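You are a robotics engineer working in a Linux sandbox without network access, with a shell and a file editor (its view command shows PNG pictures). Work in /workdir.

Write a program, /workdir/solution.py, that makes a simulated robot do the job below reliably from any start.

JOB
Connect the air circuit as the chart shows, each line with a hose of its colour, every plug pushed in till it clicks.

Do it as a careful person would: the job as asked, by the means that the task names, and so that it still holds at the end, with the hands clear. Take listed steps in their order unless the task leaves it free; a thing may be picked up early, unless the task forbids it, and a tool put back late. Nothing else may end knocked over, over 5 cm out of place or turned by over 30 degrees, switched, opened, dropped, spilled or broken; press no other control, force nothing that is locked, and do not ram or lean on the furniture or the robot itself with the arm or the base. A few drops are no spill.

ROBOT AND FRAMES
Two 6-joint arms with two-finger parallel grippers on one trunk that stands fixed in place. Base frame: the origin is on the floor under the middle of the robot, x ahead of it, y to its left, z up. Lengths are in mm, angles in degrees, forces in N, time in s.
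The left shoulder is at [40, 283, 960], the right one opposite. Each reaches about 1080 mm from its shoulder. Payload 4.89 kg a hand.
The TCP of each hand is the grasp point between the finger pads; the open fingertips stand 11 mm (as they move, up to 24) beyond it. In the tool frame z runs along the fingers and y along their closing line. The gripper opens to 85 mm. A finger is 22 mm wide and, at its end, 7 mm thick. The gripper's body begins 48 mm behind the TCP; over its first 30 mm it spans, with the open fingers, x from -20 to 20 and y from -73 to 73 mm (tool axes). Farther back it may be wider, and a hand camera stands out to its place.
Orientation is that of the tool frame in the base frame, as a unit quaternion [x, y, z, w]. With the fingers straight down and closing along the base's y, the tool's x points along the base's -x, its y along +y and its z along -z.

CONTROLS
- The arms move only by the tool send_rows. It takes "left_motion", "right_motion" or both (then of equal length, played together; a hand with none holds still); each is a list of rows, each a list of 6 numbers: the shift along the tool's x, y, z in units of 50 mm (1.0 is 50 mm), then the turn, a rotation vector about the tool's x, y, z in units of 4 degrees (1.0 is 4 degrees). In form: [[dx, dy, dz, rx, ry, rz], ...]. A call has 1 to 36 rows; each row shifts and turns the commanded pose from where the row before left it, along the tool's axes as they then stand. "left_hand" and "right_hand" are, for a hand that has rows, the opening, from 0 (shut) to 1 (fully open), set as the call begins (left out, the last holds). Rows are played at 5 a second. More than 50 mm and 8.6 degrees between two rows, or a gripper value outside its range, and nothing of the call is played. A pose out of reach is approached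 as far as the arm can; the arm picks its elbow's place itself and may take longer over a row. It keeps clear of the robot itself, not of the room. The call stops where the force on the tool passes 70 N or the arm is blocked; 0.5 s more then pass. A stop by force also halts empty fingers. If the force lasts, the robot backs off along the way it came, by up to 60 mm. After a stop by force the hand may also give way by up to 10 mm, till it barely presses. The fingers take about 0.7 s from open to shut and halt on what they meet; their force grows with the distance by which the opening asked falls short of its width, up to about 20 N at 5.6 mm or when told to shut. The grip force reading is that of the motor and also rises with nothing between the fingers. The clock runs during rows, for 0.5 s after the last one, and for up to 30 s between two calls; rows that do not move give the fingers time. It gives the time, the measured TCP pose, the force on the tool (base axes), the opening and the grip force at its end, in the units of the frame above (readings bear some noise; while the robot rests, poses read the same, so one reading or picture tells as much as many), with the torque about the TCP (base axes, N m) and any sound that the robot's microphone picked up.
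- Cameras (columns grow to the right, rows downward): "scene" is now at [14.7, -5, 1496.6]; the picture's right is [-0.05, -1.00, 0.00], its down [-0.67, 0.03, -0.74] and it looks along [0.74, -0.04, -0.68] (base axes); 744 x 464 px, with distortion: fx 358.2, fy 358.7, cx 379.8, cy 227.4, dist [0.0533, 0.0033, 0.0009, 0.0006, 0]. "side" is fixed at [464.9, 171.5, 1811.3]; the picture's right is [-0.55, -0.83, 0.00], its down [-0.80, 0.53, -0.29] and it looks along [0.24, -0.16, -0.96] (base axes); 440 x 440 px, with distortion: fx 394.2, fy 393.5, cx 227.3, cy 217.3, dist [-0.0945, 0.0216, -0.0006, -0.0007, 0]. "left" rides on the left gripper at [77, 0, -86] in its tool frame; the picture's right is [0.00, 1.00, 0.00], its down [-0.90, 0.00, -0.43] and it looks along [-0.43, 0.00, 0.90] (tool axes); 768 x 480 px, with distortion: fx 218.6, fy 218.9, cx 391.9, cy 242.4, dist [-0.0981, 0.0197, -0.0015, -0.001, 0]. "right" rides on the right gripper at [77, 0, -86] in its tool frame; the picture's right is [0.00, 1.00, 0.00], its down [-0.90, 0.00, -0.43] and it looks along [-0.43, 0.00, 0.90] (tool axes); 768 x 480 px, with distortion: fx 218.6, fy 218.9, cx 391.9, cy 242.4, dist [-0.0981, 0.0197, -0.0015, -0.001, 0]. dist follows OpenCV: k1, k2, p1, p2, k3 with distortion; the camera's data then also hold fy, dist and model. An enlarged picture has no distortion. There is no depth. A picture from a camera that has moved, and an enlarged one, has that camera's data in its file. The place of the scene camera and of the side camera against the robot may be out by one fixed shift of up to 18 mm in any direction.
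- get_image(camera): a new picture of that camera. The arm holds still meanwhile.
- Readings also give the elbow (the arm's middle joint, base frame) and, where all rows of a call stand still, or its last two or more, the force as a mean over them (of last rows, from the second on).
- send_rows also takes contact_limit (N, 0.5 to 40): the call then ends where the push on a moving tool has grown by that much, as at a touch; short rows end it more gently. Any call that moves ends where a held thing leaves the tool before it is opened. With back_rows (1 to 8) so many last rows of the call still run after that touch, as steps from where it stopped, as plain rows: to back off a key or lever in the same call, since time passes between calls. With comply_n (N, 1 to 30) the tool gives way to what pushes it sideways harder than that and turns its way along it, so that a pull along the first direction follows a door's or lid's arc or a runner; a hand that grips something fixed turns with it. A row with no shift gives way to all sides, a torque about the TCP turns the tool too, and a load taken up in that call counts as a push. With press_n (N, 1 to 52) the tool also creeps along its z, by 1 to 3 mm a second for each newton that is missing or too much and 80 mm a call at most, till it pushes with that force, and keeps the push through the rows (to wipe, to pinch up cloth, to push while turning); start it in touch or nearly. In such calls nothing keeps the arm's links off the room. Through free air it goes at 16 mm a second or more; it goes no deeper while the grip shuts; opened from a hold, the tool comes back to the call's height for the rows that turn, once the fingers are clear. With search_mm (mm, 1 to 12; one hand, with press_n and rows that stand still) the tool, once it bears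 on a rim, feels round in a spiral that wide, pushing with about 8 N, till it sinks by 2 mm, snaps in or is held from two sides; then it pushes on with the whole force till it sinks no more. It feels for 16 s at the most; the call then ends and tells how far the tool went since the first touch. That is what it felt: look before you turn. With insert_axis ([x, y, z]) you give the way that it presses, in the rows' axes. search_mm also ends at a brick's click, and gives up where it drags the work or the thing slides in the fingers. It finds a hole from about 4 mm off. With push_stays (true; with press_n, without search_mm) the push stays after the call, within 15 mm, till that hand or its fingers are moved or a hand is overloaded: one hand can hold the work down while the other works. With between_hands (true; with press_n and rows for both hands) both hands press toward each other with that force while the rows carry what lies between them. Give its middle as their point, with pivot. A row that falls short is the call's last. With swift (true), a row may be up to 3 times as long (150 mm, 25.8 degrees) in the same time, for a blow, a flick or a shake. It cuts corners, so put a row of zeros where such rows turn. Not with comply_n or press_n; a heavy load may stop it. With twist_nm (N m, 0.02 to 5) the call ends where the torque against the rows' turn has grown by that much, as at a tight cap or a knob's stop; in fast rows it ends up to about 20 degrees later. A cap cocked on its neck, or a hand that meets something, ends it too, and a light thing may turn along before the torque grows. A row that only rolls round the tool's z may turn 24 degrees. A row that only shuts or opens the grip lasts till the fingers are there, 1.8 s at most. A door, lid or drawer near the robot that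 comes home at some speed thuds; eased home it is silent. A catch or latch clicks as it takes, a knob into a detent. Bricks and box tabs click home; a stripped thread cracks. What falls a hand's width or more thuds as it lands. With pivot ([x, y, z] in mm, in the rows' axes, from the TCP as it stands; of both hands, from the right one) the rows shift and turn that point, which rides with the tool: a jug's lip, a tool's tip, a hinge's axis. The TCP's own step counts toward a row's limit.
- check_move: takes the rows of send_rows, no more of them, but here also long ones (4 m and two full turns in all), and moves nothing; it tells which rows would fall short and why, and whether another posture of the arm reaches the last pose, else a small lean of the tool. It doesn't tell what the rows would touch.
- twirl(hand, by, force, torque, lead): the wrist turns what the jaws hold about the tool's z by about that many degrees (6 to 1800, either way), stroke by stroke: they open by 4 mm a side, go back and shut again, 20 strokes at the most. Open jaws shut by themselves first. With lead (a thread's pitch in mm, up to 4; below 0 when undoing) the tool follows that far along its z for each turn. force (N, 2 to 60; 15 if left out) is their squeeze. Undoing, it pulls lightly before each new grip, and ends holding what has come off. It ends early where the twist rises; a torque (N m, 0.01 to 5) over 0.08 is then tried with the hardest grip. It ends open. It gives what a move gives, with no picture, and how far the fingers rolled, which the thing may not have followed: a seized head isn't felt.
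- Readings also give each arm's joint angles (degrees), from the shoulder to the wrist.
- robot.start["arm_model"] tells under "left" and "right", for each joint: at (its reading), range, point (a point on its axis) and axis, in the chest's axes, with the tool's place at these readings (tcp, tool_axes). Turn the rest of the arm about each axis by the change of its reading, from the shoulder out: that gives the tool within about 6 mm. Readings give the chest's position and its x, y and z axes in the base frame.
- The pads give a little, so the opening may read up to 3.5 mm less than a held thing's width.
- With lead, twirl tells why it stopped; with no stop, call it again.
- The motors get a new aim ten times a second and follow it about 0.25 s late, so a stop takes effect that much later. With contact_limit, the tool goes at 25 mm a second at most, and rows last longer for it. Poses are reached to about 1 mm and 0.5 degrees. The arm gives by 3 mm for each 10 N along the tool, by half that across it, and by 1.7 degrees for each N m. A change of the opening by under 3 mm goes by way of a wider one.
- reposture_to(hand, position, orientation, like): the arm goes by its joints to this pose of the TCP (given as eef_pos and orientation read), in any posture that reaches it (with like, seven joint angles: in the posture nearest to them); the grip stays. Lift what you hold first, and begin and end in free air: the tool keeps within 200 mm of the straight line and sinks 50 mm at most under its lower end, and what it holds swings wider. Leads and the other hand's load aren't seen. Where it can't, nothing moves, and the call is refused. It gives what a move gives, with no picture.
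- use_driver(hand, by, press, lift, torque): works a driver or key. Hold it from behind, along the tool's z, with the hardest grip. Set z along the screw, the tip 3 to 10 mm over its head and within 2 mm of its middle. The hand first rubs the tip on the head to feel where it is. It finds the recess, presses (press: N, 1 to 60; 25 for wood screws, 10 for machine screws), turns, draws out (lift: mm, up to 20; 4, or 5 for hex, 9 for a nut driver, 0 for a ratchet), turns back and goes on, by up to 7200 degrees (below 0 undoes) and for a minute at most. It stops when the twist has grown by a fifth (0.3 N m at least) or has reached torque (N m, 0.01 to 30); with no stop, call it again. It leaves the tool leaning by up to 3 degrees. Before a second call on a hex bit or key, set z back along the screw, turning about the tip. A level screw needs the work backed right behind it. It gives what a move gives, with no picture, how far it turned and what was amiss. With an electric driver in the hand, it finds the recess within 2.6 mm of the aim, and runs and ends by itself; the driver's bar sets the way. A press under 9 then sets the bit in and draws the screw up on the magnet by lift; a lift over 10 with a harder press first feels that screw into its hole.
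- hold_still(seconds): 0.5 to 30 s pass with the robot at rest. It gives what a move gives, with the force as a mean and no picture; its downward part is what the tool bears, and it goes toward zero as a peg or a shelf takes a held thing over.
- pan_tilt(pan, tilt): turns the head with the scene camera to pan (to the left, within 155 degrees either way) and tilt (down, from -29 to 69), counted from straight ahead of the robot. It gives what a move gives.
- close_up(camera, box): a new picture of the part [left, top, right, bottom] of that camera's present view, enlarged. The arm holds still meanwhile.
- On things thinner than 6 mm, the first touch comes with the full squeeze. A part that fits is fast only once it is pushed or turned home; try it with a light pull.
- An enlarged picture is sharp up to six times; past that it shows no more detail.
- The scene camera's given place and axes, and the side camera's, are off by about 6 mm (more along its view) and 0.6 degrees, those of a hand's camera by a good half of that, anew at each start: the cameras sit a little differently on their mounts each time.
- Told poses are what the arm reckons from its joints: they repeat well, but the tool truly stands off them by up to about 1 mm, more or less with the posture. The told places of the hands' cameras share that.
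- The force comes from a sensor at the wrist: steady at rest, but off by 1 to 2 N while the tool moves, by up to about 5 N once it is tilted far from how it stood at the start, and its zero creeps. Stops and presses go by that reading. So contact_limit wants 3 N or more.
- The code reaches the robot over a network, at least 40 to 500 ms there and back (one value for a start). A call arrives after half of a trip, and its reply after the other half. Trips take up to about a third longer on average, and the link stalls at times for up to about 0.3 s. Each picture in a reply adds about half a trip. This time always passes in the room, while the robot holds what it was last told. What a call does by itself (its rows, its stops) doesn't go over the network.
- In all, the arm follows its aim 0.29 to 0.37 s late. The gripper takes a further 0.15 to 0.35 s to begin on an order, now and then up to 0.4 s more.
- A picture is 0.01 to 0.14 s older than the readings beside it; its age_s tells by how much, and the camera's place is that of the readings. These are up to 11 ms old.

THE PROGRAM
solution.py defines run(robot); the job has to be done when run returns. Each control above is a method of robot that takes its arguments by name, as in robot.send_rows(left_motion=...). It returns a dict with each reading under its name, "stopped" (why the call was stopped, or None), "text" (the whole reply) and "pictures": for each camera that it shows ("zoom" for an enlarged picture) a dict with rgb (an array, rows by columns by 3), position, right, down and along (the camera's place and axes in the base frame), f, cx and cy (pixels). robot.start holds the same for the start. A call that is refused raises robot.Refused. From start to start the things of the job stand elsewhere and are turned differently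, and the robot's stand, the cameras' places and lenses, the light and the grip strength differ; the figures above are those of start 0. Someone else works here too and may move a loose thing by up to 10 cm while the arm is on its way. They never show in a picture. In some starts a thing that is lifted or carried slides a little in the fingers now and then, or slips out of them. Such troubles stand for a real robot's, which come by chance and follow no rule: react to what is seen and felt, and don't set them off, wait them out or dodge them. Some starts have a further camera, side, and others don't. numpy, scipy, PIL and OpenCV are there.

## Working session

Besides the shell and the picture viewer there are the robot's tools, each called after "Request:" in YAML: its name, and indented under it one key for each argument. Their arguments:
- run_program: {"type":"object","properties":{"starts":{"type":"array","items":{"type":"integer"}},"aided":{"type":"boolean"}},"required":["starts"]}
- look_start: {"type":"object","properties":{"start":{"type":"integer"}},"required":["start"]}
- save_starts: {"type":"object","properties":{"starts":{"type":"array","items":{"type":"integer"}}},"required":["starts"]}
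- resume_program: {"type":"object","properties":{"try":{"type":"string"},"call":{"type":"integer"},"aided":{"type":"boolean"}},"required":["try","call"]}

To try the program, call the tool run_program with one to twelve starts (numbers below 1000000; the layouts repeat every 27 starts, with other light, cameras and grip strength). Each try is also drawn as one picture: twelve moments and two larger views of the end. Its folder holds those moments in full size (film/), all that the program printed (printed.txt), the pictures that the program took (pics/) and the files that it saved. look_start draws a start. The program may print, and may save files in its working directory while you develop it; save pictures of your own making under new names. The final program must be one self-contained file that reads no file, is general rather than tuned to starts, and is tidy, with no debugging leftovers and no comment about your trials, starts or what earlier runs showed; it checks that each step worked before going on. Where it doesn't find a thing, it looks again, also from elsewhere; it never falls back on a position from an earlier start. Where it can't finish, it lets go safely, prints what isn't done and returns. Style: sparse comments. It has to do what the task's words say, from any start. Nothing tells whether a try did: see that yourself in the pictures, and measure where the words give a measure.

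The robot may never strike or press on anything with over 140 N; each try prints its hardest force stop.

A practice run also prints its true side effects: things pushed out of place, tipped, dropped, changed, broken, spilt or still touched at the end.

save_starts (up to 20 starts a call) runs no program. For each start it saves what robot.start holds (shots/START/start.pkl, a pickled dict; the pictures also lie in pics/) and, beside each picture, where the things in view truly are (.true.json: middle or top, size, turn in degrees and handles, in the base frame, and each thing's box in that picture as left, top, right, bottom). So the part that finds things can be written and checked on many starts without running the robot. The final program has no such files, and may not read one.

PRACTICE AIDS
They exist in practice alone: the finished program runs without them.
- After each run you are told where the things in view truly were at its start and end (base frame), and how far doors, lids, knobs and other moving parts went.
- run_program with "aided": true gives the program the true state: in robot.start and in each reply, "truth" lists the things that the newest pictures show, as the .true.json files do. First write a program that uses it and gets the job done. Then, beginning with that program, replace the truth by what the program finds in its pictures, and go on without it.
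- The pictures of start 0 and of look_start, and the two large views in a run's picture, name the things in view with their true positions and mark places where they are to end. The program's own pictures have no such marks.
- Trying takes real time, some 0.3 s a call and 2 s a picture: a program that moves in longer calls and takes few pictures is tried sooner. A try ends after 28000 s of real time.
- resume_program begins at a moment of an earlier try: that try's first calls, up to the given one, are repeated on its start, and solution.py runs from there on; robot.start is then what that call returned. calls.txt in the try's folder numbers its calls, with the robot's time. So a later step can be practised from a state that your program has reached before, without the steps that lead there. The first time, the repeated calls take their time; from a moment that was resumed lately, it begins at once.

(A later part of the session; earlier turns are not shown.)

```bash
cd /workdir; ls; wc -l src/*.py dev/*; cat build.sh; cat src/a_geom.py
```

```text
build.sh
dev
old
pics
runs
shots
solution.py
src
start0
t.py
t2.py
tools_m.py
v
    331 src/a_geom.py
    295 src/b_see.py
    166 src/c_arm.py
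    417 src/d_plan.py
    508 src/e_job.py
     74 dev/base.py
     21 dev/calib.py
     21 dev/calib2.py
     28 dev/calib3.py
     18 dev/calib4.py
     20 dev/calib5.py
     62 dev/debug.py
     69 dev/exp1.py
     33 dev/fit0.py
      7 dev/mkrails.py
     13 dev/mont.py
   8511 dev/moves.pkl
     19 dev/offline.py
      0 dev/rails.pkl
     10 dev/show.py
   1717 dev/sol.py
      3 dev/sum.sh
    102 dev/toy.py
  12445 total
#!/bin/bash
cd /workdir
cat src/a_geom.py src/b_see.py src/c_arm.py src/d_plan.py src/e_job.py > solution.py
if [ "$1" != final ]; then cat dev/debug.py >> solution.py; fi
python3 -c "import solution" && wc -l solution.py
"""Connects the air circuit: reads the chart, then plugs in one hose end after the other."""
import contextlib
import copy
import itertools
from dataclasses import dataclass

import cv2
import numpy as np
from scipy import ndimage
from scipy.optimize import least_squares
from scipy.spatial import cKDTree
from scipy.spatial.transform import Rotation

UP = np.array([0.0, 0.0, 1.0])
HANDS = ("left", "right")
COLOURS = ("blue", "yellow", "red")

# Sizes of the parts in mm. Rail frame: x into the ports, y to the left, origin
# on the line of the ports' mouths, in the middle of the control valve.
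PORT_NAMES = ("START 1", "START 2", "MANIFOLD A", "MANIFOLD B", "CONTROL 14",
              "CONTROL 1", "CONTROL 4", "CONTROL 2", "CYLINDER OUT", "CYLINDER IN")
PORT_Y = np.array([320, 280, 190, 150, 60, 20, -20, -60, -150, -250.0])
PORT_HEIGHT = 38.0
BENCH_HEIGHT = 740.0
RING_RADIUS, RING_DEPTH = 7.8, 4.0
# Along a plug, from the middle of its coloured sleeve.
SLEEVE_RADIUS, SLEEVE_HALF, BOOT_RADIUS = 7.0, 12.0, 4.6
BOOT_END, COLLAR_END, STEM_END = -20.0, 15.0, 29.0
HOSE_RADIUS, HOSE_LENGTH, LOOP_SAG = 3.0, 300.0, 16.0


class Trouble(Exception):
    """A step did not work out."""


class Snag(Trouble):
    """What the hand carries is held back."""


def unit(v):
    v = np.asarray(v, float)
    return v / np.linalg.norm(v, axis=-1, keepdims=True)


def wrap(angle):
    return (angle + 180.0) % 360.0 - 180.0


def heading(yaw):
    a = np.radians(yaw)
    return np.stack([np.cos(a), np.sin(a), np.zeros_like(a)], -1)


def yaw_of(v):
    v = np.asarray(v)
    return np.degrees(np.arctan2(v[..., 1], v[..., 0]))


def turn(yaw, pitch=0.0):
    """Axes whose x points along yaw and rises by pitch."""
    a, b = np.radians(yaw), np.radians(pitch)
    ca, sa, cb, sb = np.cos(a), np.sin(a), np.cos(b), np.sin(b)
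    return np.array([[ca * cb, -sa, -ca * sb], [sa * cb, ca, -sa * sb], [sb, 0.0, cb]])


def spin(vector):
    return Rotation.from_rotvec(np.radians(vector)).as_matrix()


def tool_axes(yaw, lean=0.0, roll=0.0):
    """Fingers down, leaning toward yaw, closing across it; the camera trails behind."""
    return turn(yaw) @ spin([roll, 0, 0]) @ turn(0, lean) @ np.diag([-1.0, 1.0, -1.0])


def lattice(*axes):
    return np.stack(np.meshgrid(*axes, indexing="ij"), -1).reshape(-1, len(axes)).astype(float)


# ---------------------------------------------------------------- pictures

class View:
    """A picture with its camera."""

    def __init__(self, pic):
        self.rgb = np.asarray(pic["rgb"])
        self.pos = np.array(pic["position"], float)
        self.axes = np.column_stack([pic["right"], pic["down"], pic["along"]]).astype(float)
        self.f = np.array([pic["f"], pic.get("fy", pic["f"])], float)
        self.centre = np.array([pic["cx"], pic["cy"]], float)
        self.dist = None if pic.get("dist") is None else np.array(pic["dist"], float)

    def placed(self, pos, axes):
        view = copy.copy(self)
        view.pos, view.axes = pos, axes
        return view

    def project(self, points):
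        q = (np.asarray(points, float) - self.pos) @ self.axes
        n = q[..., :2] / np.maximum(q[..., 2:], 1.0)
        if self.dist is not None:
            r2 = (n * n).sum(-1, keepdims=True)
            n = n * (1 + self.dist[0] * r2 + self.dist[1] * r2 * r2)
        return self.centre + n * self.f

    def rays(self, pixels):
        n = bent = (np.asarray(pixels, float) - self.centre) / self.f
        if self.dist is not None:
            for _ in range(8):
                r2 = (n * n).sum(-1, keepdims=True)
                n = bent / (1 + self.dist[0] * r2 + self.dist[1] * r2 * r2)
        return n @ self.axes[:, :2].T + self.axes[:, 2]

    def at_height(self, pixels, z):
        d = self.rays(pixels)
        return self.pos + d * (z - self.pos[2]) / np.minimum(d[..., 2:], -1e-3)

    def scale(self, points):
        """Pixels to the mm at these points."""
        return self.f[0] / ((np.asarray(points) - self.pos) @ self.axes[:, 2])

    def shows(self, points, margin=2):
        u = self.project(points)
        return ((u > margin) & (u < np.array(self.rgb.shape[1::-1]) - 1 - margin)).all(-1)

    def cover(self, points):
        """Mask of the convex body with these corners."""
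        mask = np.zeros(self.rgb.shape[:2], np.uint8)
        pixels = np.clip(self.project(points), -1e4, 1e4).round().astype(np.int32)
        cv2.fillConvexPoly(mask, cv2.convexHull(pixels), 1)
        return mask > 0

    def darkness(self):
        return -np.log(blur(self.rgb.max(2), 1.0) + 8)


def blur(image, sigma):
    return cv2.GaussianBlur(image.astype(np.float32), (0, 0), sigma)


def sample(image, pixels):
    return ndimage.map_coordinates(image, [pixels[..., 1], pixels[..., 0]], order=1, mode="nearest")


def rim(view, points, tangents, inside):
    """Pixels of contour points, and their normals away from the inside."""
    u = view.project(points)
    t = view.project(points + 0.1 * tangents) - u
    n = unit(np.c_[t[:, 1], -t[:, 0]] + 1e-9)
    return u, n * np.sign(((u - view.project(inside)) * n).sum(1) + 1e-9)[:, None]


def cylinder_rim(view, origin, axes, radius, x0, x1, count=12):
    eye = (view.pos - origin) @ axes
    mid = np.arctan2(eye[2], eye[1])
    half = np.arccos(min(1.0, radius / np.hypot(eye[1], eye[2])))
    t = np.linspace(-1, 1, count + 2)[1:-1]
    arcs = [mid + np.pi + t * (np.pi - half) if seen else mid + t * half
            for seen in (eye[0] < x0, eye[0] > x1)]
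    side = np.linspace(x0, x1, max(2, int((x1 - x0) / 2)) + 2)[1:-1]
    a = np.concatenate(arcs + [np.full(len(side), mid + s * half) for s in (-1, 1)])
    x = np.concatenate([np.full(count, x0), np.full(count, x1), side, side])
    tangents = np.c_[0 * a, -np.sin(a), np.cos(a)]
    tangents[2 * count:] = (1, 0, 0)
    points = np.c_[x, radius * np.cos(a), radius * np.sin(a)]
    return rim(view, origin + points @ axes.T, tangents @ axes.T, origin + axes[:, 0] * (x0 + x1) / 2)


def join_rims(rims):
    return tuple(np.vstack(part) for part in zip(*rims))


def outline_contrast(image, outline, x, gap):
    """How far the image falls across the outline, on average."""
    u, n = outline(x)
    return np.clip(sample(image, u - gap * n) - sample(image, u + gap * n), -0.5, 0.5).mean()


def seek_outline(image, outline, guesses, span, gap, cap):
    """The guess and pixel shift at which the image falls most steeply across the outline."""
    step = max(1, int(gap * 0.7))
    shifts = lattice(*(np.arange(-s, s + 1, step) for s in span)).astype(int)
    top = np.array(image.shape[::-1]) - 1
    best = (-np.inf, None, None)
    for guess in guesses:
        u, n = outline(guess)
        inner, outer = (np.clip((u + s * gap * n).round().astype(int) + shifts[:, None], 0, top) for s in (-1, 1))
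        fall = image[inner[..., 1], inner[..., 0]] - image[outer[..., 1], outer[..., 0]]
        score = np.clip(fall, -cap, cap).mean(1)
        if score.max() > best[0]:
            best = (score.max(), np.array(guess, float), u + shifts[score.argmax()])
    _, guess, pixels = best
    return least_squares(lambda x: np.r_[(outline(x)[0] - pixels).ravel(), x - guess], guess).x


def fit_outline(shots, x, reaches, spread, sharp, prior=None):
    """Draws outlines onto the falling edges of their images. Gives the fit and the share that matches."""
    x = np.array(x, float)
    prior = x.copy() if prior is None else np.array(prior, float)
    for reach in reaches:
        found = []
        for image, outline in shots:
            u, n = outline(x)
            s = np.arange(-reach, reach + 0.01, 0.25)
            slope = -np.gradient(sample(image, u[:, None] + s[:, None] * n[:, None]), 0.25, axis=1)
            k = (slope * np.exp(-0.5 * (s / reach) ** 2)).argmax(1)
            weight = np.clip(slope[np.arange(len(k)), k] / sharp, 0, 1)
            seen = ((u > 3) & (u < np.array(image.shape[::-1]) - 4)).all(1)
            weight[(k == 0) | (k == len(s) - 1) | ~seen] = 0
            found.append((outline, u + s[k, None] * n, n, weight, seen))

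        def misses(p):
            return np.concatenate([((outline(p)[0] - edge) * n).sum(1) for outline, edge, n, _, _ in found])

        weight, seen = (np.concatenate([f[i] for f in found]) for i in (3, 4))
        soft = max(0.7, reach / 5)

        def residuals(p):
            r = misses(p) * weight
            return np.r_[np.sign(r) * soft * np.sqrt(np.log1p((r / soft) ** 2)), (p - prior) / spread]

        x = x + least_squares(lambda d: residuals(x + d), np.zeros(len(x)), max_nfev=12).x
    good = (np.abs(misses(x)) < 1.5) & (weight > 0.5)
    return x, good.sum() / max(seen.sum(), 1)


# ---------------------------------------------------------------- hand camera and rail

def finger_contour():
    """Edges of the fully open pads in the tool frame, with tangents and inner points."""
    rows = []
    for side in (-1, 1):
        inner, outer, middle = side * 42.7, side * 50.1, (0, side * 47, -5)
        rows += [((x, inner, 10.6), (1, 0, 0), middle) for x in np.linspace(-4, 4, 8)]
        rows += [((-11, inner, z), (0, 0, 1), middle) for z in np.linspace(-12, 2, 8)]
        rows += [((10.1, side * y, 8.5), (0, 1, 0), middle) for y in np.linspace(44, 48.5, 8)]
        rows += [((11, outer, z), (0, 0, 1), middle) for z in np.linspace(0, 4, 4)]
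    return [np.array(part, float) for part in zip(*rows)]


def fit_mount(view):
    """Corrects a hand camera, given in the tool frame, by the sight of its open fingers."""
    contour = finger_contour()

    def camera(x):
        return view.placed(view.pos + x[:3], view.axes @ spin([0, 0, x[3]]))

    def outline(x):
        return rim(camera(x), *contour)

    image = view.darkness()
    depths = [np.r_[d * unit(-view.pos), 0] for d in np.arange(-9, 9.1, 1.5)]
    x = seek_outline(image, outline, depths, (50, 50), 3, 0.4)
    x, match = fit_outline([(image, outline)], x, (6, 4, 3, 3), (10, 10, 10, 0.5), 0.04, np.zeros(4))
    return camera(x), match


@dataclass
class Rail:
    origin: np.ndarray
    yaw: float

    @property
    def table(self):
        return self.origin[2] - PORT_HEIGHT

    def world(self, points):
        return self.origin + np.asarray(points, float) @ turn(self.yaw).T

    def local(self, points):
        return (np.asarray(points, float) - self.origin) @ turn(self.yaw)

    def port(self, index, x=0.0):
        return self.world([x, PORT_Y[index], 0])

    def pose(self):
        return np.r_[self.origin, self.yaw]


def ring_outline(view, ports):
    def outline(x):
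        axes = turn(x[3])
        return join_rims(cylinder_rim(view, x[:3] + axes[:, 1] * PORT_Y[i], axes, RING_RADIUS, 0, RING_DEPTH)
                         for i in ports)
    return outline


def valve_candidates(view):
    """Rough places of the solid blue patches at bench height, the likeliest first."""
    blue = (colour_scores(view.rgb, np.ones(3))["blue"] > 0.5).astype(np.uint8)
    blue = cv2.morphologyEx(blue, cv2.MORPH_CLOSE, np.ones((3, 3)))
    blue = cv2.morphologyEx(blue, cv2.MORPH_OPEN, np.ones((5, 5)))
    _, _, stats, centres = cv2.connectedComponentsWithStats(blue)
    places = view.at_height(centres[1:], BENCH_HEIGHT + 50)
    sizes = stats[1:, 2:4] / view.scale(places)[:, None]
    misfit = np.abs(np.log(sizes / (170, 65))).sum(1)
    return [places[i] for i in np.argsort(misfit) if misfit[i] < 1.5]


def find_rail(view, valve):
    """The rail in a picture of its whole length, from the rough place of the control valve."""
    outline = ring_outline(view, range(len(PORT_Y)))
    image = view.darkness()
    scale = view.scale(valve)
    guesses = [np.r_[view.pos + (valve - view.pos) * far - turn(yaw) @ [35, 0, 10], yaw]
               for far in np.arange(0.88, 1.125, 0.015) for yaw in np.arange(-16, 16.1, 1.0)]
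    coarse = lambda x: tuple(part[::4] for part in outline(x))
    x = seek_outline(blur(image, 1.0), coarse, guesses, (int(16 * scale), int(18 * scale)), 3, 0.5)
    x, match = fit_outline([(image, outline)], x, (4, 3, 2.5), (20, 20, 20, 3), 0.04)
    return Rail(x[:3], x[3]), match


def fit_ports(view, rail, ports):
    """The rail as a close picture of some of its ports shows it."""
    outline = ring_outline(view, ports)
    image = view.darkness()
    middle = rail.world([0, PORT_Y[ports].mean(), 0])
    scale = view.scale(middle)
    guesses = [rail.pose() + np.r_[d * unit(middle - view.pos), 0] for d in np.arange(-30, 31, 3)]
    coarse = lambda x: tuple(part[::2] for part in outline(x))
    x = seek_outline(blur(image, 1.0), coarse, guesses, (int(19 * scale), int(35 * scale)), 4, 0.4)
    x, match = fit_outline([(image, outline)], x, (7, 4, 3, 2.5), (30, 30, 30, 1.5), 0.04)
    return Rail(x[:3], x[3]), match


def colour_scores(rgb, grey, sigma=0.8):
    """For each hose colour, how purely each pixel has it (about 0 for grey, 1 at most)."""
    r, g, b = np.moveaxis(blur(rgb, sigma) * (np.mean(grey) / grey).astype(np.float32), 2, 0)
    top = np.maximum(np.maximum(r, g), b) + 10
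    return {"blue": np.minimum(b - r, 3.5 * (b - g)) / top,
            "yellow": 0.75 * np.minimum(np.minimum(r, 1.25 * g) - b, 4 * (g - 0.5 * r)) / top,
            "red": np.minimum(r - b, 1.6 * (r - g) - 0.35 * r) / top}
```

```bash
cd /workdir; cat src/b_see.py
```

```text
# ---------------------------------------------------------------- chart

def pairings(items):
    """All ways to split the items into pairs; an odd one is left out."""
    if len(items) < 2:
        yield []
    elif len(items) % 2:
        for item in items:
            yield from pairings([i for i in items if i != item])
    else:
        for other in items[1:]:
            for rest in pairings([i for i in items[1:] if i != other]):
                yield [(items[0], other)] + rest


def chart_stubs(view, inks, scale):
    """Colour, dot and bottom corner of each line that leaves a port's dot downward."""
    grey = blur(view.rgb.max(2), 0.8)
    size = 2 * int(2.6 * scale) + 1
    dark = (grey < 0.5 * np.percentile(grey, 85)).astype(np.uint8)
    dark = cv2.morphologyEx(dark, cv2.MORPH_OPEN, cv2.getStructuringElement(cv2.MORPH_ELLIPSE, (size, size)))
    _, _, stats, centres = cv2.connectedComponentsWithStats(dark)
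    ways = heading(np.arange(68, 112.1, 1.0))[:, :2]
    steps = np.arange(8 * scale, 200 * scale)
    stubs = []
    for (_, _, width, height, _), dot in zip(stats[1:], centres[1:]):
        if max(width, height) > 18 * scale:
            continue
        for colour, ink in inks.items():
            runs = np.cumprod(sample(ink, dot + ways[:, None] * steps[:, None]) > 0.5, axis=1).sum(1)
            if runs.max() > 12 * scale:
                way = unit(ways[runs >= runs.max() - 1].mean(0))
                stubs.append((colour, dot, dot + way * (steps[runs.max() - 1] - 2 * scale)))
    rows = [[s for s in stubs if abs((s[1] - a[1]) @ (unit(b[1] - a[1])[::-1] * (-1, 1))) < 4 * scale]
            for a, b in itertools.combinations(stubs, 2) if abs(b[1][0] - a[1][0]) > 100 * scale]
    return sorted(max(rows, key=len, default=[]), key=lambda stub: stub[1][0])


def read_chart(view, scale):
    """The chart's lines as (colour, left port, right port), or None."""
    pixels = view.rgb.reshape(-1, 3)
    paper = np.median(pixels[pixels.min(1) >= np.percentile(pixels.min(1), 80)], 0)
    inks = {c: (s > 0.3).astype(np.float32) for c, s in colour_scores(view.rgb, paper).items()}
    stubs = chart_stubs(view, inks, scale)
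    if len(stubs) != len(PORT_Y):
        return None
    lines = []
    for colour, ink in inks.items():
        ports = [i for i, stub in enumerate(stubs) if stub[0] == colour]
        wide = cv2.dilate(ink, np.ones((5, 1)))
        drawn = {(i, j): sample(wide, np.linspace(stubs[i][2], stubs[j][2], 100)).mean()
                 for i, j in itertools.combinations(ports, 2)}
        best = max(pairings(ports), key=lambda pairs: sum(drawn[p] for p in pairs))
        if len(ports) % 2 or any(drawn[p] < 0.6 for p in best):
            return None
        lines += [(colour, i, j) for i, j in best]
    return lines


# ---------------------------------------------------------------- hoses and plugs

# Boxes (x, x, y, y, z, z) in the rail frame.
VALVE_BOX = (17, 76, -87, 87, -23, 23)
ROD_BOX = (24, 62, -365, -272, -23, 16)
RAIL_BOXES = np.array([(8, 110, -368, 368, -38, -21), (17, 86, 257, 343, -23, 38), (17, 70, 127, 213, -23, 23),
                       VALVE_BOX, (17, 66, -274, -126, -23, 23), ROD_BOX]
                      + [(0, 17, y - 9, y + 9, -9, 9) for y in PORT_Y], float)
BENCH = (-272, 75, -630, 670)


def box_corners(box):
    return lattice(box[:2], box[2:4], box[4:])


@dataclass(eq=False)
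class Plug:
    colour: str
    pos: np.ndarray
    yaw: float
    pitch: float = 0.0
    port: int = None
    score: float = 0.0

    def at(self, along):
        return self.pos + np.multiply.outer(along, turn(self.yaw, self.pitch)[:, 0])

    def pose(self):
        return np.r_[self.pos, self.yaw, self.pitch]


@dataclass(eq=False)
class Hose:
    """Its plugs (one only where the other is hidden), and its middle line from the first."""
    colour: str
    ends: list
    line: np.ndarray
    covered: int = 0

    @property
    def ports(self):
        return [plug.port for plug in self.ends if plug.port is not None]

    def yaw_at(self, index):
        return yaw_of(self.line[min(index + 3, len(self.line) - 1)] - self.line[max(index - 3, 0)])


def seated_plug(rail, port, colour):
    return Plug(colour, rail.port(port, -COLLAR_END), rail.yaw, port=port)


def sleeve_outline(view, near):
    """The edges of a sleeve's colour, for poses close to the given one."""
    behind = (view.pos - near[:3]) @ turn(near[3], near[4])[:, 0] < -60

    def outline(x):
        axes = turn(x[3], x[4])
        rims = [cylinder_rim(view, x[:3], axes, SLEEVE_RADIUS, -SLEEVE_HALF, SLEEVE_HALF)]
        if behind:
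            eye = (view.pos - x[:3]) @ axes
            a = np.arctan2(eye[2], eye[1]) + np.linspace(-1.2, 1.2, 12)
            spokes = np.c_[0 * a, np.cos(a), np.sin(a)] @ axes.T
            face = x[:3] - SLEEVE_HALF * axes[:, 0]
            rims.append(rim(view, face + BOOT_RADIUS * spokes, np.cross(spokes, axes[:, 0]), face + 7 * spokes))
        return join_rims(rims)
    return outline


class Sight:
    """A view of the bench, split into the hoses' colours."""

    def __init__(self, view, rail, grey=None):
        self.view, self.rail = view, rail
        if grey is None:
            spots = rail.world(lattice(np.arange(-270, 0, 6), np.arange(-600, 600, 6), [-PORT_HEIGHT]))
            seen = spots[view.shows(spots)]
            u = view.project(seen if len(seen) else spots).astype(int)
            colours = view.rgb[np.clip(u[:, 1], 0, len(view.rgb) - 1), np.clip(u[:, 0], 0, view.rgb.shape[1] - 1)]
            light = colours.min(1)
            grey = np.median(colours[light >= np.percentile(light, 50)], 0) + 1.0
        self.grey = grey
        self.light = blur(view.rgb.max(2), 0.8) / grey.max()
        self.scores = colour_scores(view.rgb, grey)
        pixels = lattice(*(np.arange(0, n, 4) for n in view.rgb.shape[:2]))[:, ::-1]
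        x, y, _ = rail.local(view.at_height(pixels, rail.table + 3)).T
        bench = ((x > BENCH[0]) & (x < BENCH[1]) & (y > BENCH[2]) & (y < BENCH[3])).astype(np.float32)
        bench = cv2.resize(bench.reshape((len(view.rgb) + 3) // 4, -1), view.rgb.shape[1::-1])
        gloss = np.ones((2 * int(view.f[0] / (view.pos[2] - rail.table) * 0.55) + 1,) * 2)
        self.own = {c: bench * cv2.morphologyEx(np.clip((s - 0.2) / 0.2, 0, 1), cv2.MORPH_CLOSE, gloss)
                    for c, s in self.scores.items()}
        self.own["blue"][view.cover(rail.world(box_corners(VALVE_BOX)))] = 0
        self.own["red"][view.cover(rail.world(box_corners(ROD_BOX)))] = 0
        self.any = np.maximum.reduce(list(self.own.values()))

    def plug_scores(self, colour, centres, yaws):
        """How much the picture looks like a plug at each of these poses."""
        axis = heading(yaws)
        across = unit(np.cross(axis, centres - self.view.pos))
        crest = np.cross(axis, across)

        def mean(image, along, side, up):
            spots = lattice(along, side, up)
            points = centres[:, None] + spots @ np.stack([axis, across, crest], 1)
            return sample(image, self.view.project(points)).mean(1)

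        own = self.own[colour]
        boot = mean(own, [-15, -17.5], [0], [4]) + np.clip(mean(self.light, [-15, -17.5], [-1.5, 1.5], [4]), 0.3, 0.9)
        return (mean(own, [-10, -5, 0, 5, 10], [-5, 0, 5], [4.5]) - 0.6 * mean(own, [-8, 0, 8], [-10, 10], [0])
                - 0.4 * (boot - 0.3) - 0.3 * mean(own, [15, 20, 25], [0], [6])
                + 0.25 * mean(own, [-25, -29, -33], [0], [1.5]))

    def shows_seated(self, plug):
        return sample(self.own[plug.colour], self.view.project(plug.at([-9, -6, -3]) + 4 * UP)).mean() > 0.5

    def sleeve_shot(self, colour, plug):
        return self.scores[colour], sleeve_outline(self.view, plug.pose())

    def find_plugs(self, colour, z):
        """Loose plugs of this colour, taken to lie at height z; the clearest first."""
        depth = cv2.distanceTransform((self.own[colour] > 0.5).astype(np.uint8), cv2.DIST_L2, 5)
        rows, columns = np.nonzero((depth > 2) & (depth > cv2.dilate(depth, np.ones((5, 5))) - 0.8))
        places = self.view.at_height(np.c_[columns, rows], z)
        width = depth[rows, columns] / self.view.scale(places)
        keep = (width > 4.2) & (width < 13)
        places = places[keep][np.argsort(-width[keep])]
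        trials = lattice(np.arange(-10, 11, 2.5), [-2, 0, 2], np.arange(0, 360, 10))
        found = []
        for _ in range(30):
            if not len(places):
                break
            yaws = trials[:, 2]
            centres = places[0] + trials[:, :1] * heading(yaws) + trials[:, 1:2] * heading(yaws + 90)
            scores = self.plug_scores(colour, centres, yaws)
            k = scores.argmax()
            if scores[k] > 0.7:
                found.append(Plug(colour, centres[k], float(yaws[k]), score=float(scores[k])))
            places = places[np.linalg.norm(places - places[0], axis=1) > 10]
        plugs = []
        for plug in sorted(found, key=lambda p: -p.score):
            if all(np.linalg.norm(plug.at(np.linspace(-9, 9, 5)) - p.pos, axis=1).min() > 10 for p in plugs):
                reach = self.view.scale(plug.pos) * np.array([3, 2, 1.5])
                x, _ = fit_outline([self.sleeve_shot(colour, plug)], plug.pose(), np.maximum(reach, 2.5),
                                   (5, 5, 0.01, 15, 0.01), 0.04)
                plug.pos, plug.yaw = x[:3], wrap(x[3])
                plugs.append(plug)
        return plugs

    def follow(self, plug, others):
        """Follows the hose that leaves a plug: (cost, line) to each plug it arrives at, and its best loose run."""
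        z, step = self.rail.table + HOSE_RADIUS, 5.0

        def outlet(p):
            boot, back = self.view.at_height(self.view.project(p.at([BOOT_END, BOOT_END - 5])), z)
            return boot, yaw_of(back - boot)

        own = blur(self.own[plug.colour], 1.2 * self.view.scale(plug.pos))
        misfit = 1.6 * (1 - own) - 0.9 * (self.any - self.own[plug.colour])
        goals = {other: outlet(other) for other in others}
        start, yaw = outlet(plug)
        lines, yaws, costs = start[None, None], np.array([yaw]), np.zeros(1)
        bends = np.array([-45, -30, -20, -12, -6, 0, 6, 12, 20, 30, 45.0])
        arrivals, run = {}, lines[0]
        for count in range(1, int(1.4 * HOSE_LENGTH / step)):
            parent = np.repeat(np.arange(len(yaws)), len(bends))
            yaws = (yaws[:, None] + bends).ravel()
            ends = lines[parent, -1] + step * heading(yaws)
            costs = (costs[:, None] + (bends / 32) ** 2).ravel() + sample(misfit, self.view.project(ends))
            order = np.argsort(costs)
            cells = np.c_[ends[order, :2] / 2, yaws[order] / 10].round().astype(int) @ [1, 4099, 4099 ** 2]
            keep = order[np.sort(np.unique(cells, return_index=True)[1])[:250]]
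            lines = np.concatenate([lines[parent[keep]], ends[keep, None]], 1)
            yaws, costs = yaws[keep], costs[keep]
            if costs[0] < 2 + 0.45 * count and count * step <= HOSE_LENGTH and sample(own, self.view.project(lines[0, -1:])) > 0.5:
                run = lines[0]
            for other, (boot, back) in goals.items():
                miss = np.linalg.norm(lines[:, -1] - boot, axis=1)
                total = (costs + (miss / 4) ** 2 + (wrap(yaws - back - 180) / 35) ** 2
                         + ((count * step - HOSE_LENGTH) / 35) ** 2)
                k = total.argmin()
                if miss[k] < 10 and total[k] < arrivals.get(other, (np.inf,))[0]:
                    arrivals[other] = (total[k], lines[k])
        return arrivals, run

    def hose(self, ends, line):
        """A hose from its traced line, raised where it hangs from a port."""
        pixels = self.view.project(line)
        covered = int((sample(self.any - self.own[ends[0].colour], pixels) > 0.6).sum())
        share = np.linspace(0, 1, len(line))
        held = [away for plug, away in zip(ends, (share, 1 - share)) if plug.port is not None]
        z = np.full(len(line), self.rail.table + HOSE_RADIUS)
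        if len(held) == 2:
            z = self.rail.origin[2] - LOOP_SAG * np.sin(np.pi * share) ** 2
        elif held:
            z += (PORT_HEIGHT - HOSE_RADIUS) * np.cos(np.minimum(held[0] * len(line) / 46, 1) * np.pi / 2) ** 2
        return Hose(ends[0].colour, list(ends), self.view.at_height(pixels, z[:, None]), covered)

    def find_hoses(self, colour, seated, known=()):
        """The hoses of one colour. Pairs of plugs that lie as they did in known hoses are preferred."""
        def is_seated(plug):
            return any(np.linalg.norm(self.view.project(plug.pos) - self.view.project(s.pos))
                       < 14 * self.view.scale(s.pos) for s in seated)

        loose = [p for p in self.find_plugs(colour, self.rail.table + SLEEVE_RADIUS) if not is_seated(p)]
        plugs = (list(seated) + loose)[:6]
        traces = {p: self.follow(p, [q for q in plugs if q is not p]) for p in plugs}
        links = []
        for p, q in itertools.combinations(plugs, 2):
            ways = [traces[a][0][b] + ((a, b),) for a, b in ((p, q), (q, p)) if b in traces[a][0]]
            if ways:
                cost, line, ends = min(ways, key=lambda way: way[0])
                for hose in known:
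                    same = [any(np.linalg.norm(e.pos - old.pos) < 8 for old in hose.ends) for e in ends]
                    cost -= 6 * all(same)
                links.append((cost - 10 * sum(1.0 if e.port is not None else e.score for e in ends) - 35, line, ends))
        sets = [s for n in range(4) for s in itertools.combinations(links, n)
                if len({e for link in s for e in link[2]}) == 2 * n]
        hoses = [self.hose(ends, line) for _, line, ends in min(sets, key=lambda s: sum(link[0] for link in s))]
        paired = [e for hose in hoses for e in hose.ends]
        return hoses + [self.hose([p], traces[p][1]) for p in plugs
                        if p not in paired and (p.port is not None or p.score > 0.85)]


def mosaic(views):
    """One picture out of several enlargements from the same camera."""
    f = np.mean([v.f for v in views], 0)
    corners = np.array([(np.array(p) - v.centre) / v.f * f for v in views for p in ((0, 0), v.rgb.shape[1::-1])])
    whole = copy.copy(views[0])
    whole.f, whole.centre = f, -corners.min(0)
    width, height = np.ceil(np.ptp(corners, axis=0)).astype(int)
    whole.rgb = np.zeros((height, width, 3), np.uint8)
    for v in views:
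        warp = np.c_[np.diag(f / v.f), whole.centre - v.centre * f / v.f]
        whole.rgb = cv2.warpAffine(v.rgb, warp, (int(width), int(height)), whole.rgb, borderMode=cv2.BORDER_TRANSPARENT)
    return whole
```

```bash
cd /workdir; cat src/c_arm.py; cat dev/debug.py; cat dev/sum.sh
```

```text
# ---------------------------------------------------------------- arms

STILL = [0.0] * 6
FULL_OPENING = 85.0
HOLD = np.array([0.0, 0.0, 20.0])  # where the fingers hold a sleeve, in the tool frame
LEAN = 15.0


def stance(point, yaw, lean=0.0):
    return np.r_[point, yaw, lean]


def finger_way(yaw, lean):
    a = np.radians(lean)
    return np.sin(a) * heading(yaw) - np.cos(a) * UP


class Arm:
    """One arm, with its camera and a model of its reach. It is steered by the point that it holds."""

    def __init__(self, link, hand):
        self.link, self.hand = link, hand
        self.side = 1 if hand == "left" else -1
        self.hold = HOLD
        self.stance = np.zeros(5)
        self.sync()
        lens = View(link.last["pictures"][hand])
        self.told = self.lens = lens.placed((lens.pos - self.aim) @ self.aim_axes, self.aim_axes.T @ lens.axes)
        model = link.last["arm_model"][hand]
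        p = np.array(model["point"]) + link.last["chest position"]
        normal = np.array(model["axis"][1])
        self.shoulder = np.r_[p[0, :2], p[1, 2]]
        self.offset = (p[5] - p[0]) @ normal
        self.length = sum(np.linalg.norm(np.cross(p[j] - p[i], normal)) for i, j in ((1, 3), (3, 4)))
        self.wrist_link = abs((p[6] - p[5]) @ model["axis"][5])
        self.tool_length = (np.array(model["tcp"]) - model["point"][5]) @ self.aim_axes[:, 2] + HOLD[2]
        self.opening = FULL_OPENING
        self.mouths = {}
        self.lookouts = []

    def read(self, name):
        return np.array(self.link.last[f"{self.hand}_{name}"], float)

    def pose(self):
        return self.read("eef_pos"), Rotation.from_quat(self.read("orientation")).as_matrix()

    def sync(self):
        self.aim, self.aim_axes = self.pose()
        yaw = self.stance[3] + wrap(yaw_of(self.aim_axes[:, 1]) - 90 - self.stance[3])
        lean = np.degrees(np.arcsin(self.aim_axes[:, 2] @ heading(yaw)))
        self.stance = stance(self.aim + self.aim_axes @ self.hold, yaw, lean)

    def steer_by(self, point):
        self.hold = point
        self.stance[:3] = self.aim + self.aim_axes @ point

    def pan(self, wrist):
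        d = wrist - self.shoulder
        return yaw_of(d) - np.degrees(np.arcsin(self.offset / np.maximum(np.hypot(d[..., 0], d[..., 1]), 200)))

    def slack(self, point, yaw, lean=0.0):
        """How far the arm is from being stretched out there."""
        way = finger_way(yaw, lean)
        wrist = point - self.tool_length * way
        normal = heading(self.pan(wrist) + 90)
        joint = wrist - self.offset * normal - self.wrist_link * unit(np.cross(way, normal))
        return self.length - np.linalg.norm(joint - self.shoulder, axis=-1)

    def unwind(self, point, yaw, lean=0.0):
        """The yaw as the wrist takes it there, and the degrees left to the wrist's stop."""
        pan = self.pan(point - self.tool_length * finger_way(yaw, lean))
        return pan + wrap(yaw - pan), 175 - np.abs(wrap(yaw - pan))

    def rows_to(self, goal, step):
        change = goal - self.stance
        count = int(np.ceil(max(np.linalg.norm(change[:3]) / step, np.linalg.norm(change[3:]) / 7.5, 0.5)))
        rows = []
        for self.stance in np.linspace(self.stance, goal, count + 1)[1:]:
            axes = tool_axes(*self.stance[3:])
            pos = self.stance[:3] - axes @ self.hold
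            twist = Rotation.from_matrix(self.aim_axes.T @ axes).as_rotvec(degrees=True)
            rows.append(np.r_[(pos - self.aim) @ self.aim_axes / 50, twist / 4].tolist())
            self.aim, self.aim_axes = pos, axes
        return rows

    def play(self, rows, opening=None, **options):
        """Sends rows; false where they were stopped."""
        if opening is not None and opening != self.opening:
            options[f"{self.hand}_hand"] = float(opening) / FULL_OPENING
            self.opening = opening
        try:
            for i in range(0, len(rows), 36):
                if self.link.call("send_rows", **{f"{self.hand}_motion": rows[i:i + 36]}, **options)["stopped"]:
                    self.sync()
                    return False
        except Trouble:
            self.sync()
            raise
        return True

    def try_move(self, *stances, step=40.0, rest=0, **options):
        return self.play([row for goal in stances for row in self.rows_to(goal, step)] + [STILL] * rest, **options)

    def move(self, *stances, **options):
        if not self.try_move(*stances, **options):
            raise Trouble(f"the {self.hand} hand was stopped: {self.link.last['stopped']}")

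    def settle(self, tolerance=0.35):
        """Takes out what the hand, at rest in free air, is off its aim."""
        goal = self.stance
        for _ in range(3):
            self.sync()
            if np.linalg.norm(goal[:3] - self.stance[:3]) < tolerance and np.abs(goal - self.stance)[3:].max() < 0.5:
                return
            self.move(goal, step=10, rest=3)
        self.sync()
        if np.linalg.norm(goal[:3] - self.stance[:3]) > 3:
            raise Trouble(f"the {self.hand} hand does not reach its place")

    def grip(self, opening):
        self.play([STILL] * 6, opening)
        return self.width()

    def width(self):
        return float(self.read("gripper_width"))

    def look(self, points, in_tool=False):
        """An enlarged picture of these points from the hand's corrected camera."""
        pos, axes = self.pose()
        pixels = self.lens.project(points if in_tool else (points - pos) @ axes)
        view = self.link.close_up(self.hand, pixels, self.lens)
        if in_tool:
            return view.placed(self.lens.pos, self.lens.axes)
        axes = view.axes @ self.told.axes.T
        return view.placed(view.pos + axes @ (self.lens.pos - self.told.pos), axes @ self.lens.axes)


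class Link:
    """The robot, with its latest readings."""

    def __init__(self, robot):
        self.robot, self.last = robot, robot.start
        self.heard = ""

    def call(self, name, **arguments):
        try:
            reply = getattr(self.robot, name)(**arguments)
        except self.robot.Refused as error:
            raise Trouble(f"{name} was refused: {error}") from error
        if "left_eef_pos" in reply:
            self.last = reply
        self.heard += "".join(line for line in reply["text"].splitlines() if line.startswith("heard"))
        return reply

    def picture(self, camera):
        return View(self.call("get_image", camera=camera)["pictures"][camera])

    def close_up(self, camera, pixels, lens):
        size = np.array(lens.rgb.shape[1::-1])
        low, high = pixels.min(0), pixels.max(0)
        half = size / 2 * np.clip(((high - low) / size).max(), 1 / 6, 0.9)
        middle = np.clip((low + high) / 2, half, size - half)
        box = [int(round(v)) for v in np.r_[middle - half, middle + half]]
        return View(self.call("close_up", camera=camera, box=box)["pictures"]["zoom"])


# ---- development logging
import pickle, traceback, time as _time
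np.set_printoptions(precision=1, suppress=True, linewidth=170)
import builtins
def _out(*a):
    with open('log.txt','a') as f: builtins.print(*a,file=f)
def print(*a):
    _out('!!',*a)
    if _J: _J[0]._seq+='!'
    if not a[0].startswith('Trying'): builtins.print(*a)
def _log(job,*a):
    _out(f"[{job.link.last['time']:.0f}]",*a)
def _wrap(cls,name,after=None,before=None):
    f=getattr(cls,name)
    def g(self,*a,**k):
        if before: before(self,*a,**k)
        r=f(self,*a,**k)
        if after: after(self,r,*a,**k)
        return r
    setattr(cls,name,g)
_N=[0]
def _draw(job,hoses,sight):
    v=sight.view; im=v.rgb[:,:,::-1].copy()
    for k,h in enumerate(hoses):
        col=[(255,255,255),(0,255,0),(255,0,255),(255,255,0),(0,128,255)][k%5] if len(h.ends)==2 else (0,0,0)
        for p in v.project(h.line)[::2]: cv2.circle(im,tuple(p.round().astype(int)),1,col,-1)
        for e in h.ends:
            a,b=v.project(e.at([0,45])).round().astype(int); cv2.arrowedLine(im,tuple(a),tuple(b),col,1,tipLength=.2)
    _N[0]+=1
    job._im=(im,v)
    _save(job)
    pickle.dump(dict(view=vars(v),rail=job.rail.pose(),seated=dict(job.seated),setbacks=job.setbacks,idle=job.idle),open(f's{_N[0]:02d}.pkl','wb'))
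    _log(job,'survey',_N[0],'FLAWS' if job.flaws(hoses) else '',[(h.colour[0],[e.port if e.port is not None else round(e.score,2) for e in h.ends],len(h.line)*5,h.covered) for h in hoses])
def _save(job):
    im,v=job._im
    g=lattice(np.arange(50,-300,-1.),np.arange(680,-640,-1.),[-33]); u=v.project(job.rail.world(g)).reshape(350,-1,2).astype(np.float32)
    cv2.imwrite(f's{_N[0]:02d}.png',cv2.remap(im,u[...,0],u[...,1],cv2.INTER_LINEAR))
def _move(job,m,planner):
    _log(job,'MOVE',m.kind,m.arm.hand,m.hose.colour,'plug' if m.plug else 'hose',m.hose.ports,job.rail.local(m.grasp[:3])[:2].round(),m.grasp[3].round(),'->',m.port if m.goal is None else (job.rail.local(m.goal[:3])[:2].round(),m.goal[3].round().item()),'cost',round(float(m.cost)))
    im,v=job._im
    a,b=v.project([m.grasp[:3],job.rail.port(m.port) if m.goal is None else m.goal[:3]]).astype(int)
    cv2.circle(im,tuple(a),14,(0,255,255),1); cv2.line(im,tuple(a),tuple(b),(0,255,255),1); _save(job)
    job._seq=getattr(job,'_seq','')+dict(connect='C' if m.cost<400 else 'X',shift=('s' if m.plug else 'h') if not m.hose.ports else ('f' if m.plug else 'g'),rake='r',nudge='n',unplug='u')[m.kind]
    _J[:]=[job]
_J=[]
_wrap(Job,'trace',_draw)
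_wrap(Job,'make',before=_move)
_wrap(Job,'withdraw',lambda j,r:_log(j,'SEQ',getattr(j,'_seq','')))
_wrap(Job,'prepare',lambda j,r:_log(j,'rail',j.rail.pose(),'seen',j.seen_rail.pose(),[(a.hand,sorted(a.mouths),a.lens.pos-a.told.pos,[l[2].pose() for l in a.lookouts]) for a in j.arms]))
_wrap(Job,'aim_at_plug',lambda j,r,m,t:_log(j,'  aim',r[0]-m.grasp,'z',round(r[0][2]-j.rail.table,1),'pitch',round(r[1],1)))
_wrap(Job,'aim_at_hose',lambda j,r,c,g,*a:_log(j,'  aim hose',r-g))
_wrap(Job,'sleeve_in_hand',lambda j,r,a,c,g:_log(j,'  in hand',r,'w',a.width(),'F',a.read('force')))
_wrap(Job,'push_home',lambda j,r,a,*x:_log(j,'  push',r,'F',a.read('force'),'X',j.rail.local(a.pose()[0]+a.pose()[1]@a.hold)[0].round(1)),lambda j,a,*x:_log(j,'  entered F',a.read('force')))
def _call(link,r,name,**k):
    extra=[l for l in r['text'].splitlines() if l.startswith('heard')]
    if r.get('stopped') or (extra and extra!=['heard: snap']): _out('     ',name,(r.get('stopped') or '')[:90],extra,[r.get(h+'_force') for h in HANDS if h+'_motion' in k])
_wrap(Link,'call',_call)
_wrap(Job,'seat_depth',lambda j,r,v,rail,p:_log(j,'  seat',p,r))
_wrap(Job,'feel_home',lambda j,r,a:_log(j,'  FEEL',r,a.read('force'),j.link.last['text'][-300:]))
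_wrap(Link,'close_up',lambda l,r,c,*a:c!='scene' and r.pos[2]<1150 and cv2.imwrite(f'h{_N[0]:02d}_{l.last["time"]:04.0f}.jpg',r.rgb[:,:,::-1]))
#!/bin/bash
# summary of a run
for d in /workdir/runs/$1_*; do echo "${d##*start}: $(grep SEQ $d/log.txt) flaws $(grep -c FLAWS $d/log.txt) feel $(grep -c FEEL $d/log.txt) $(grep '^!!' $d/log.txt | sed 's/!! Trying anew, since //' | sort | uniq -c | tr -s ' ' | tr '\n' ';') $(grep -o "heard: [a-z]*" $d/log.txt | grep -v snap | sort | uniq -c | tr -s ' '| tr '\n' ';')"; done
```

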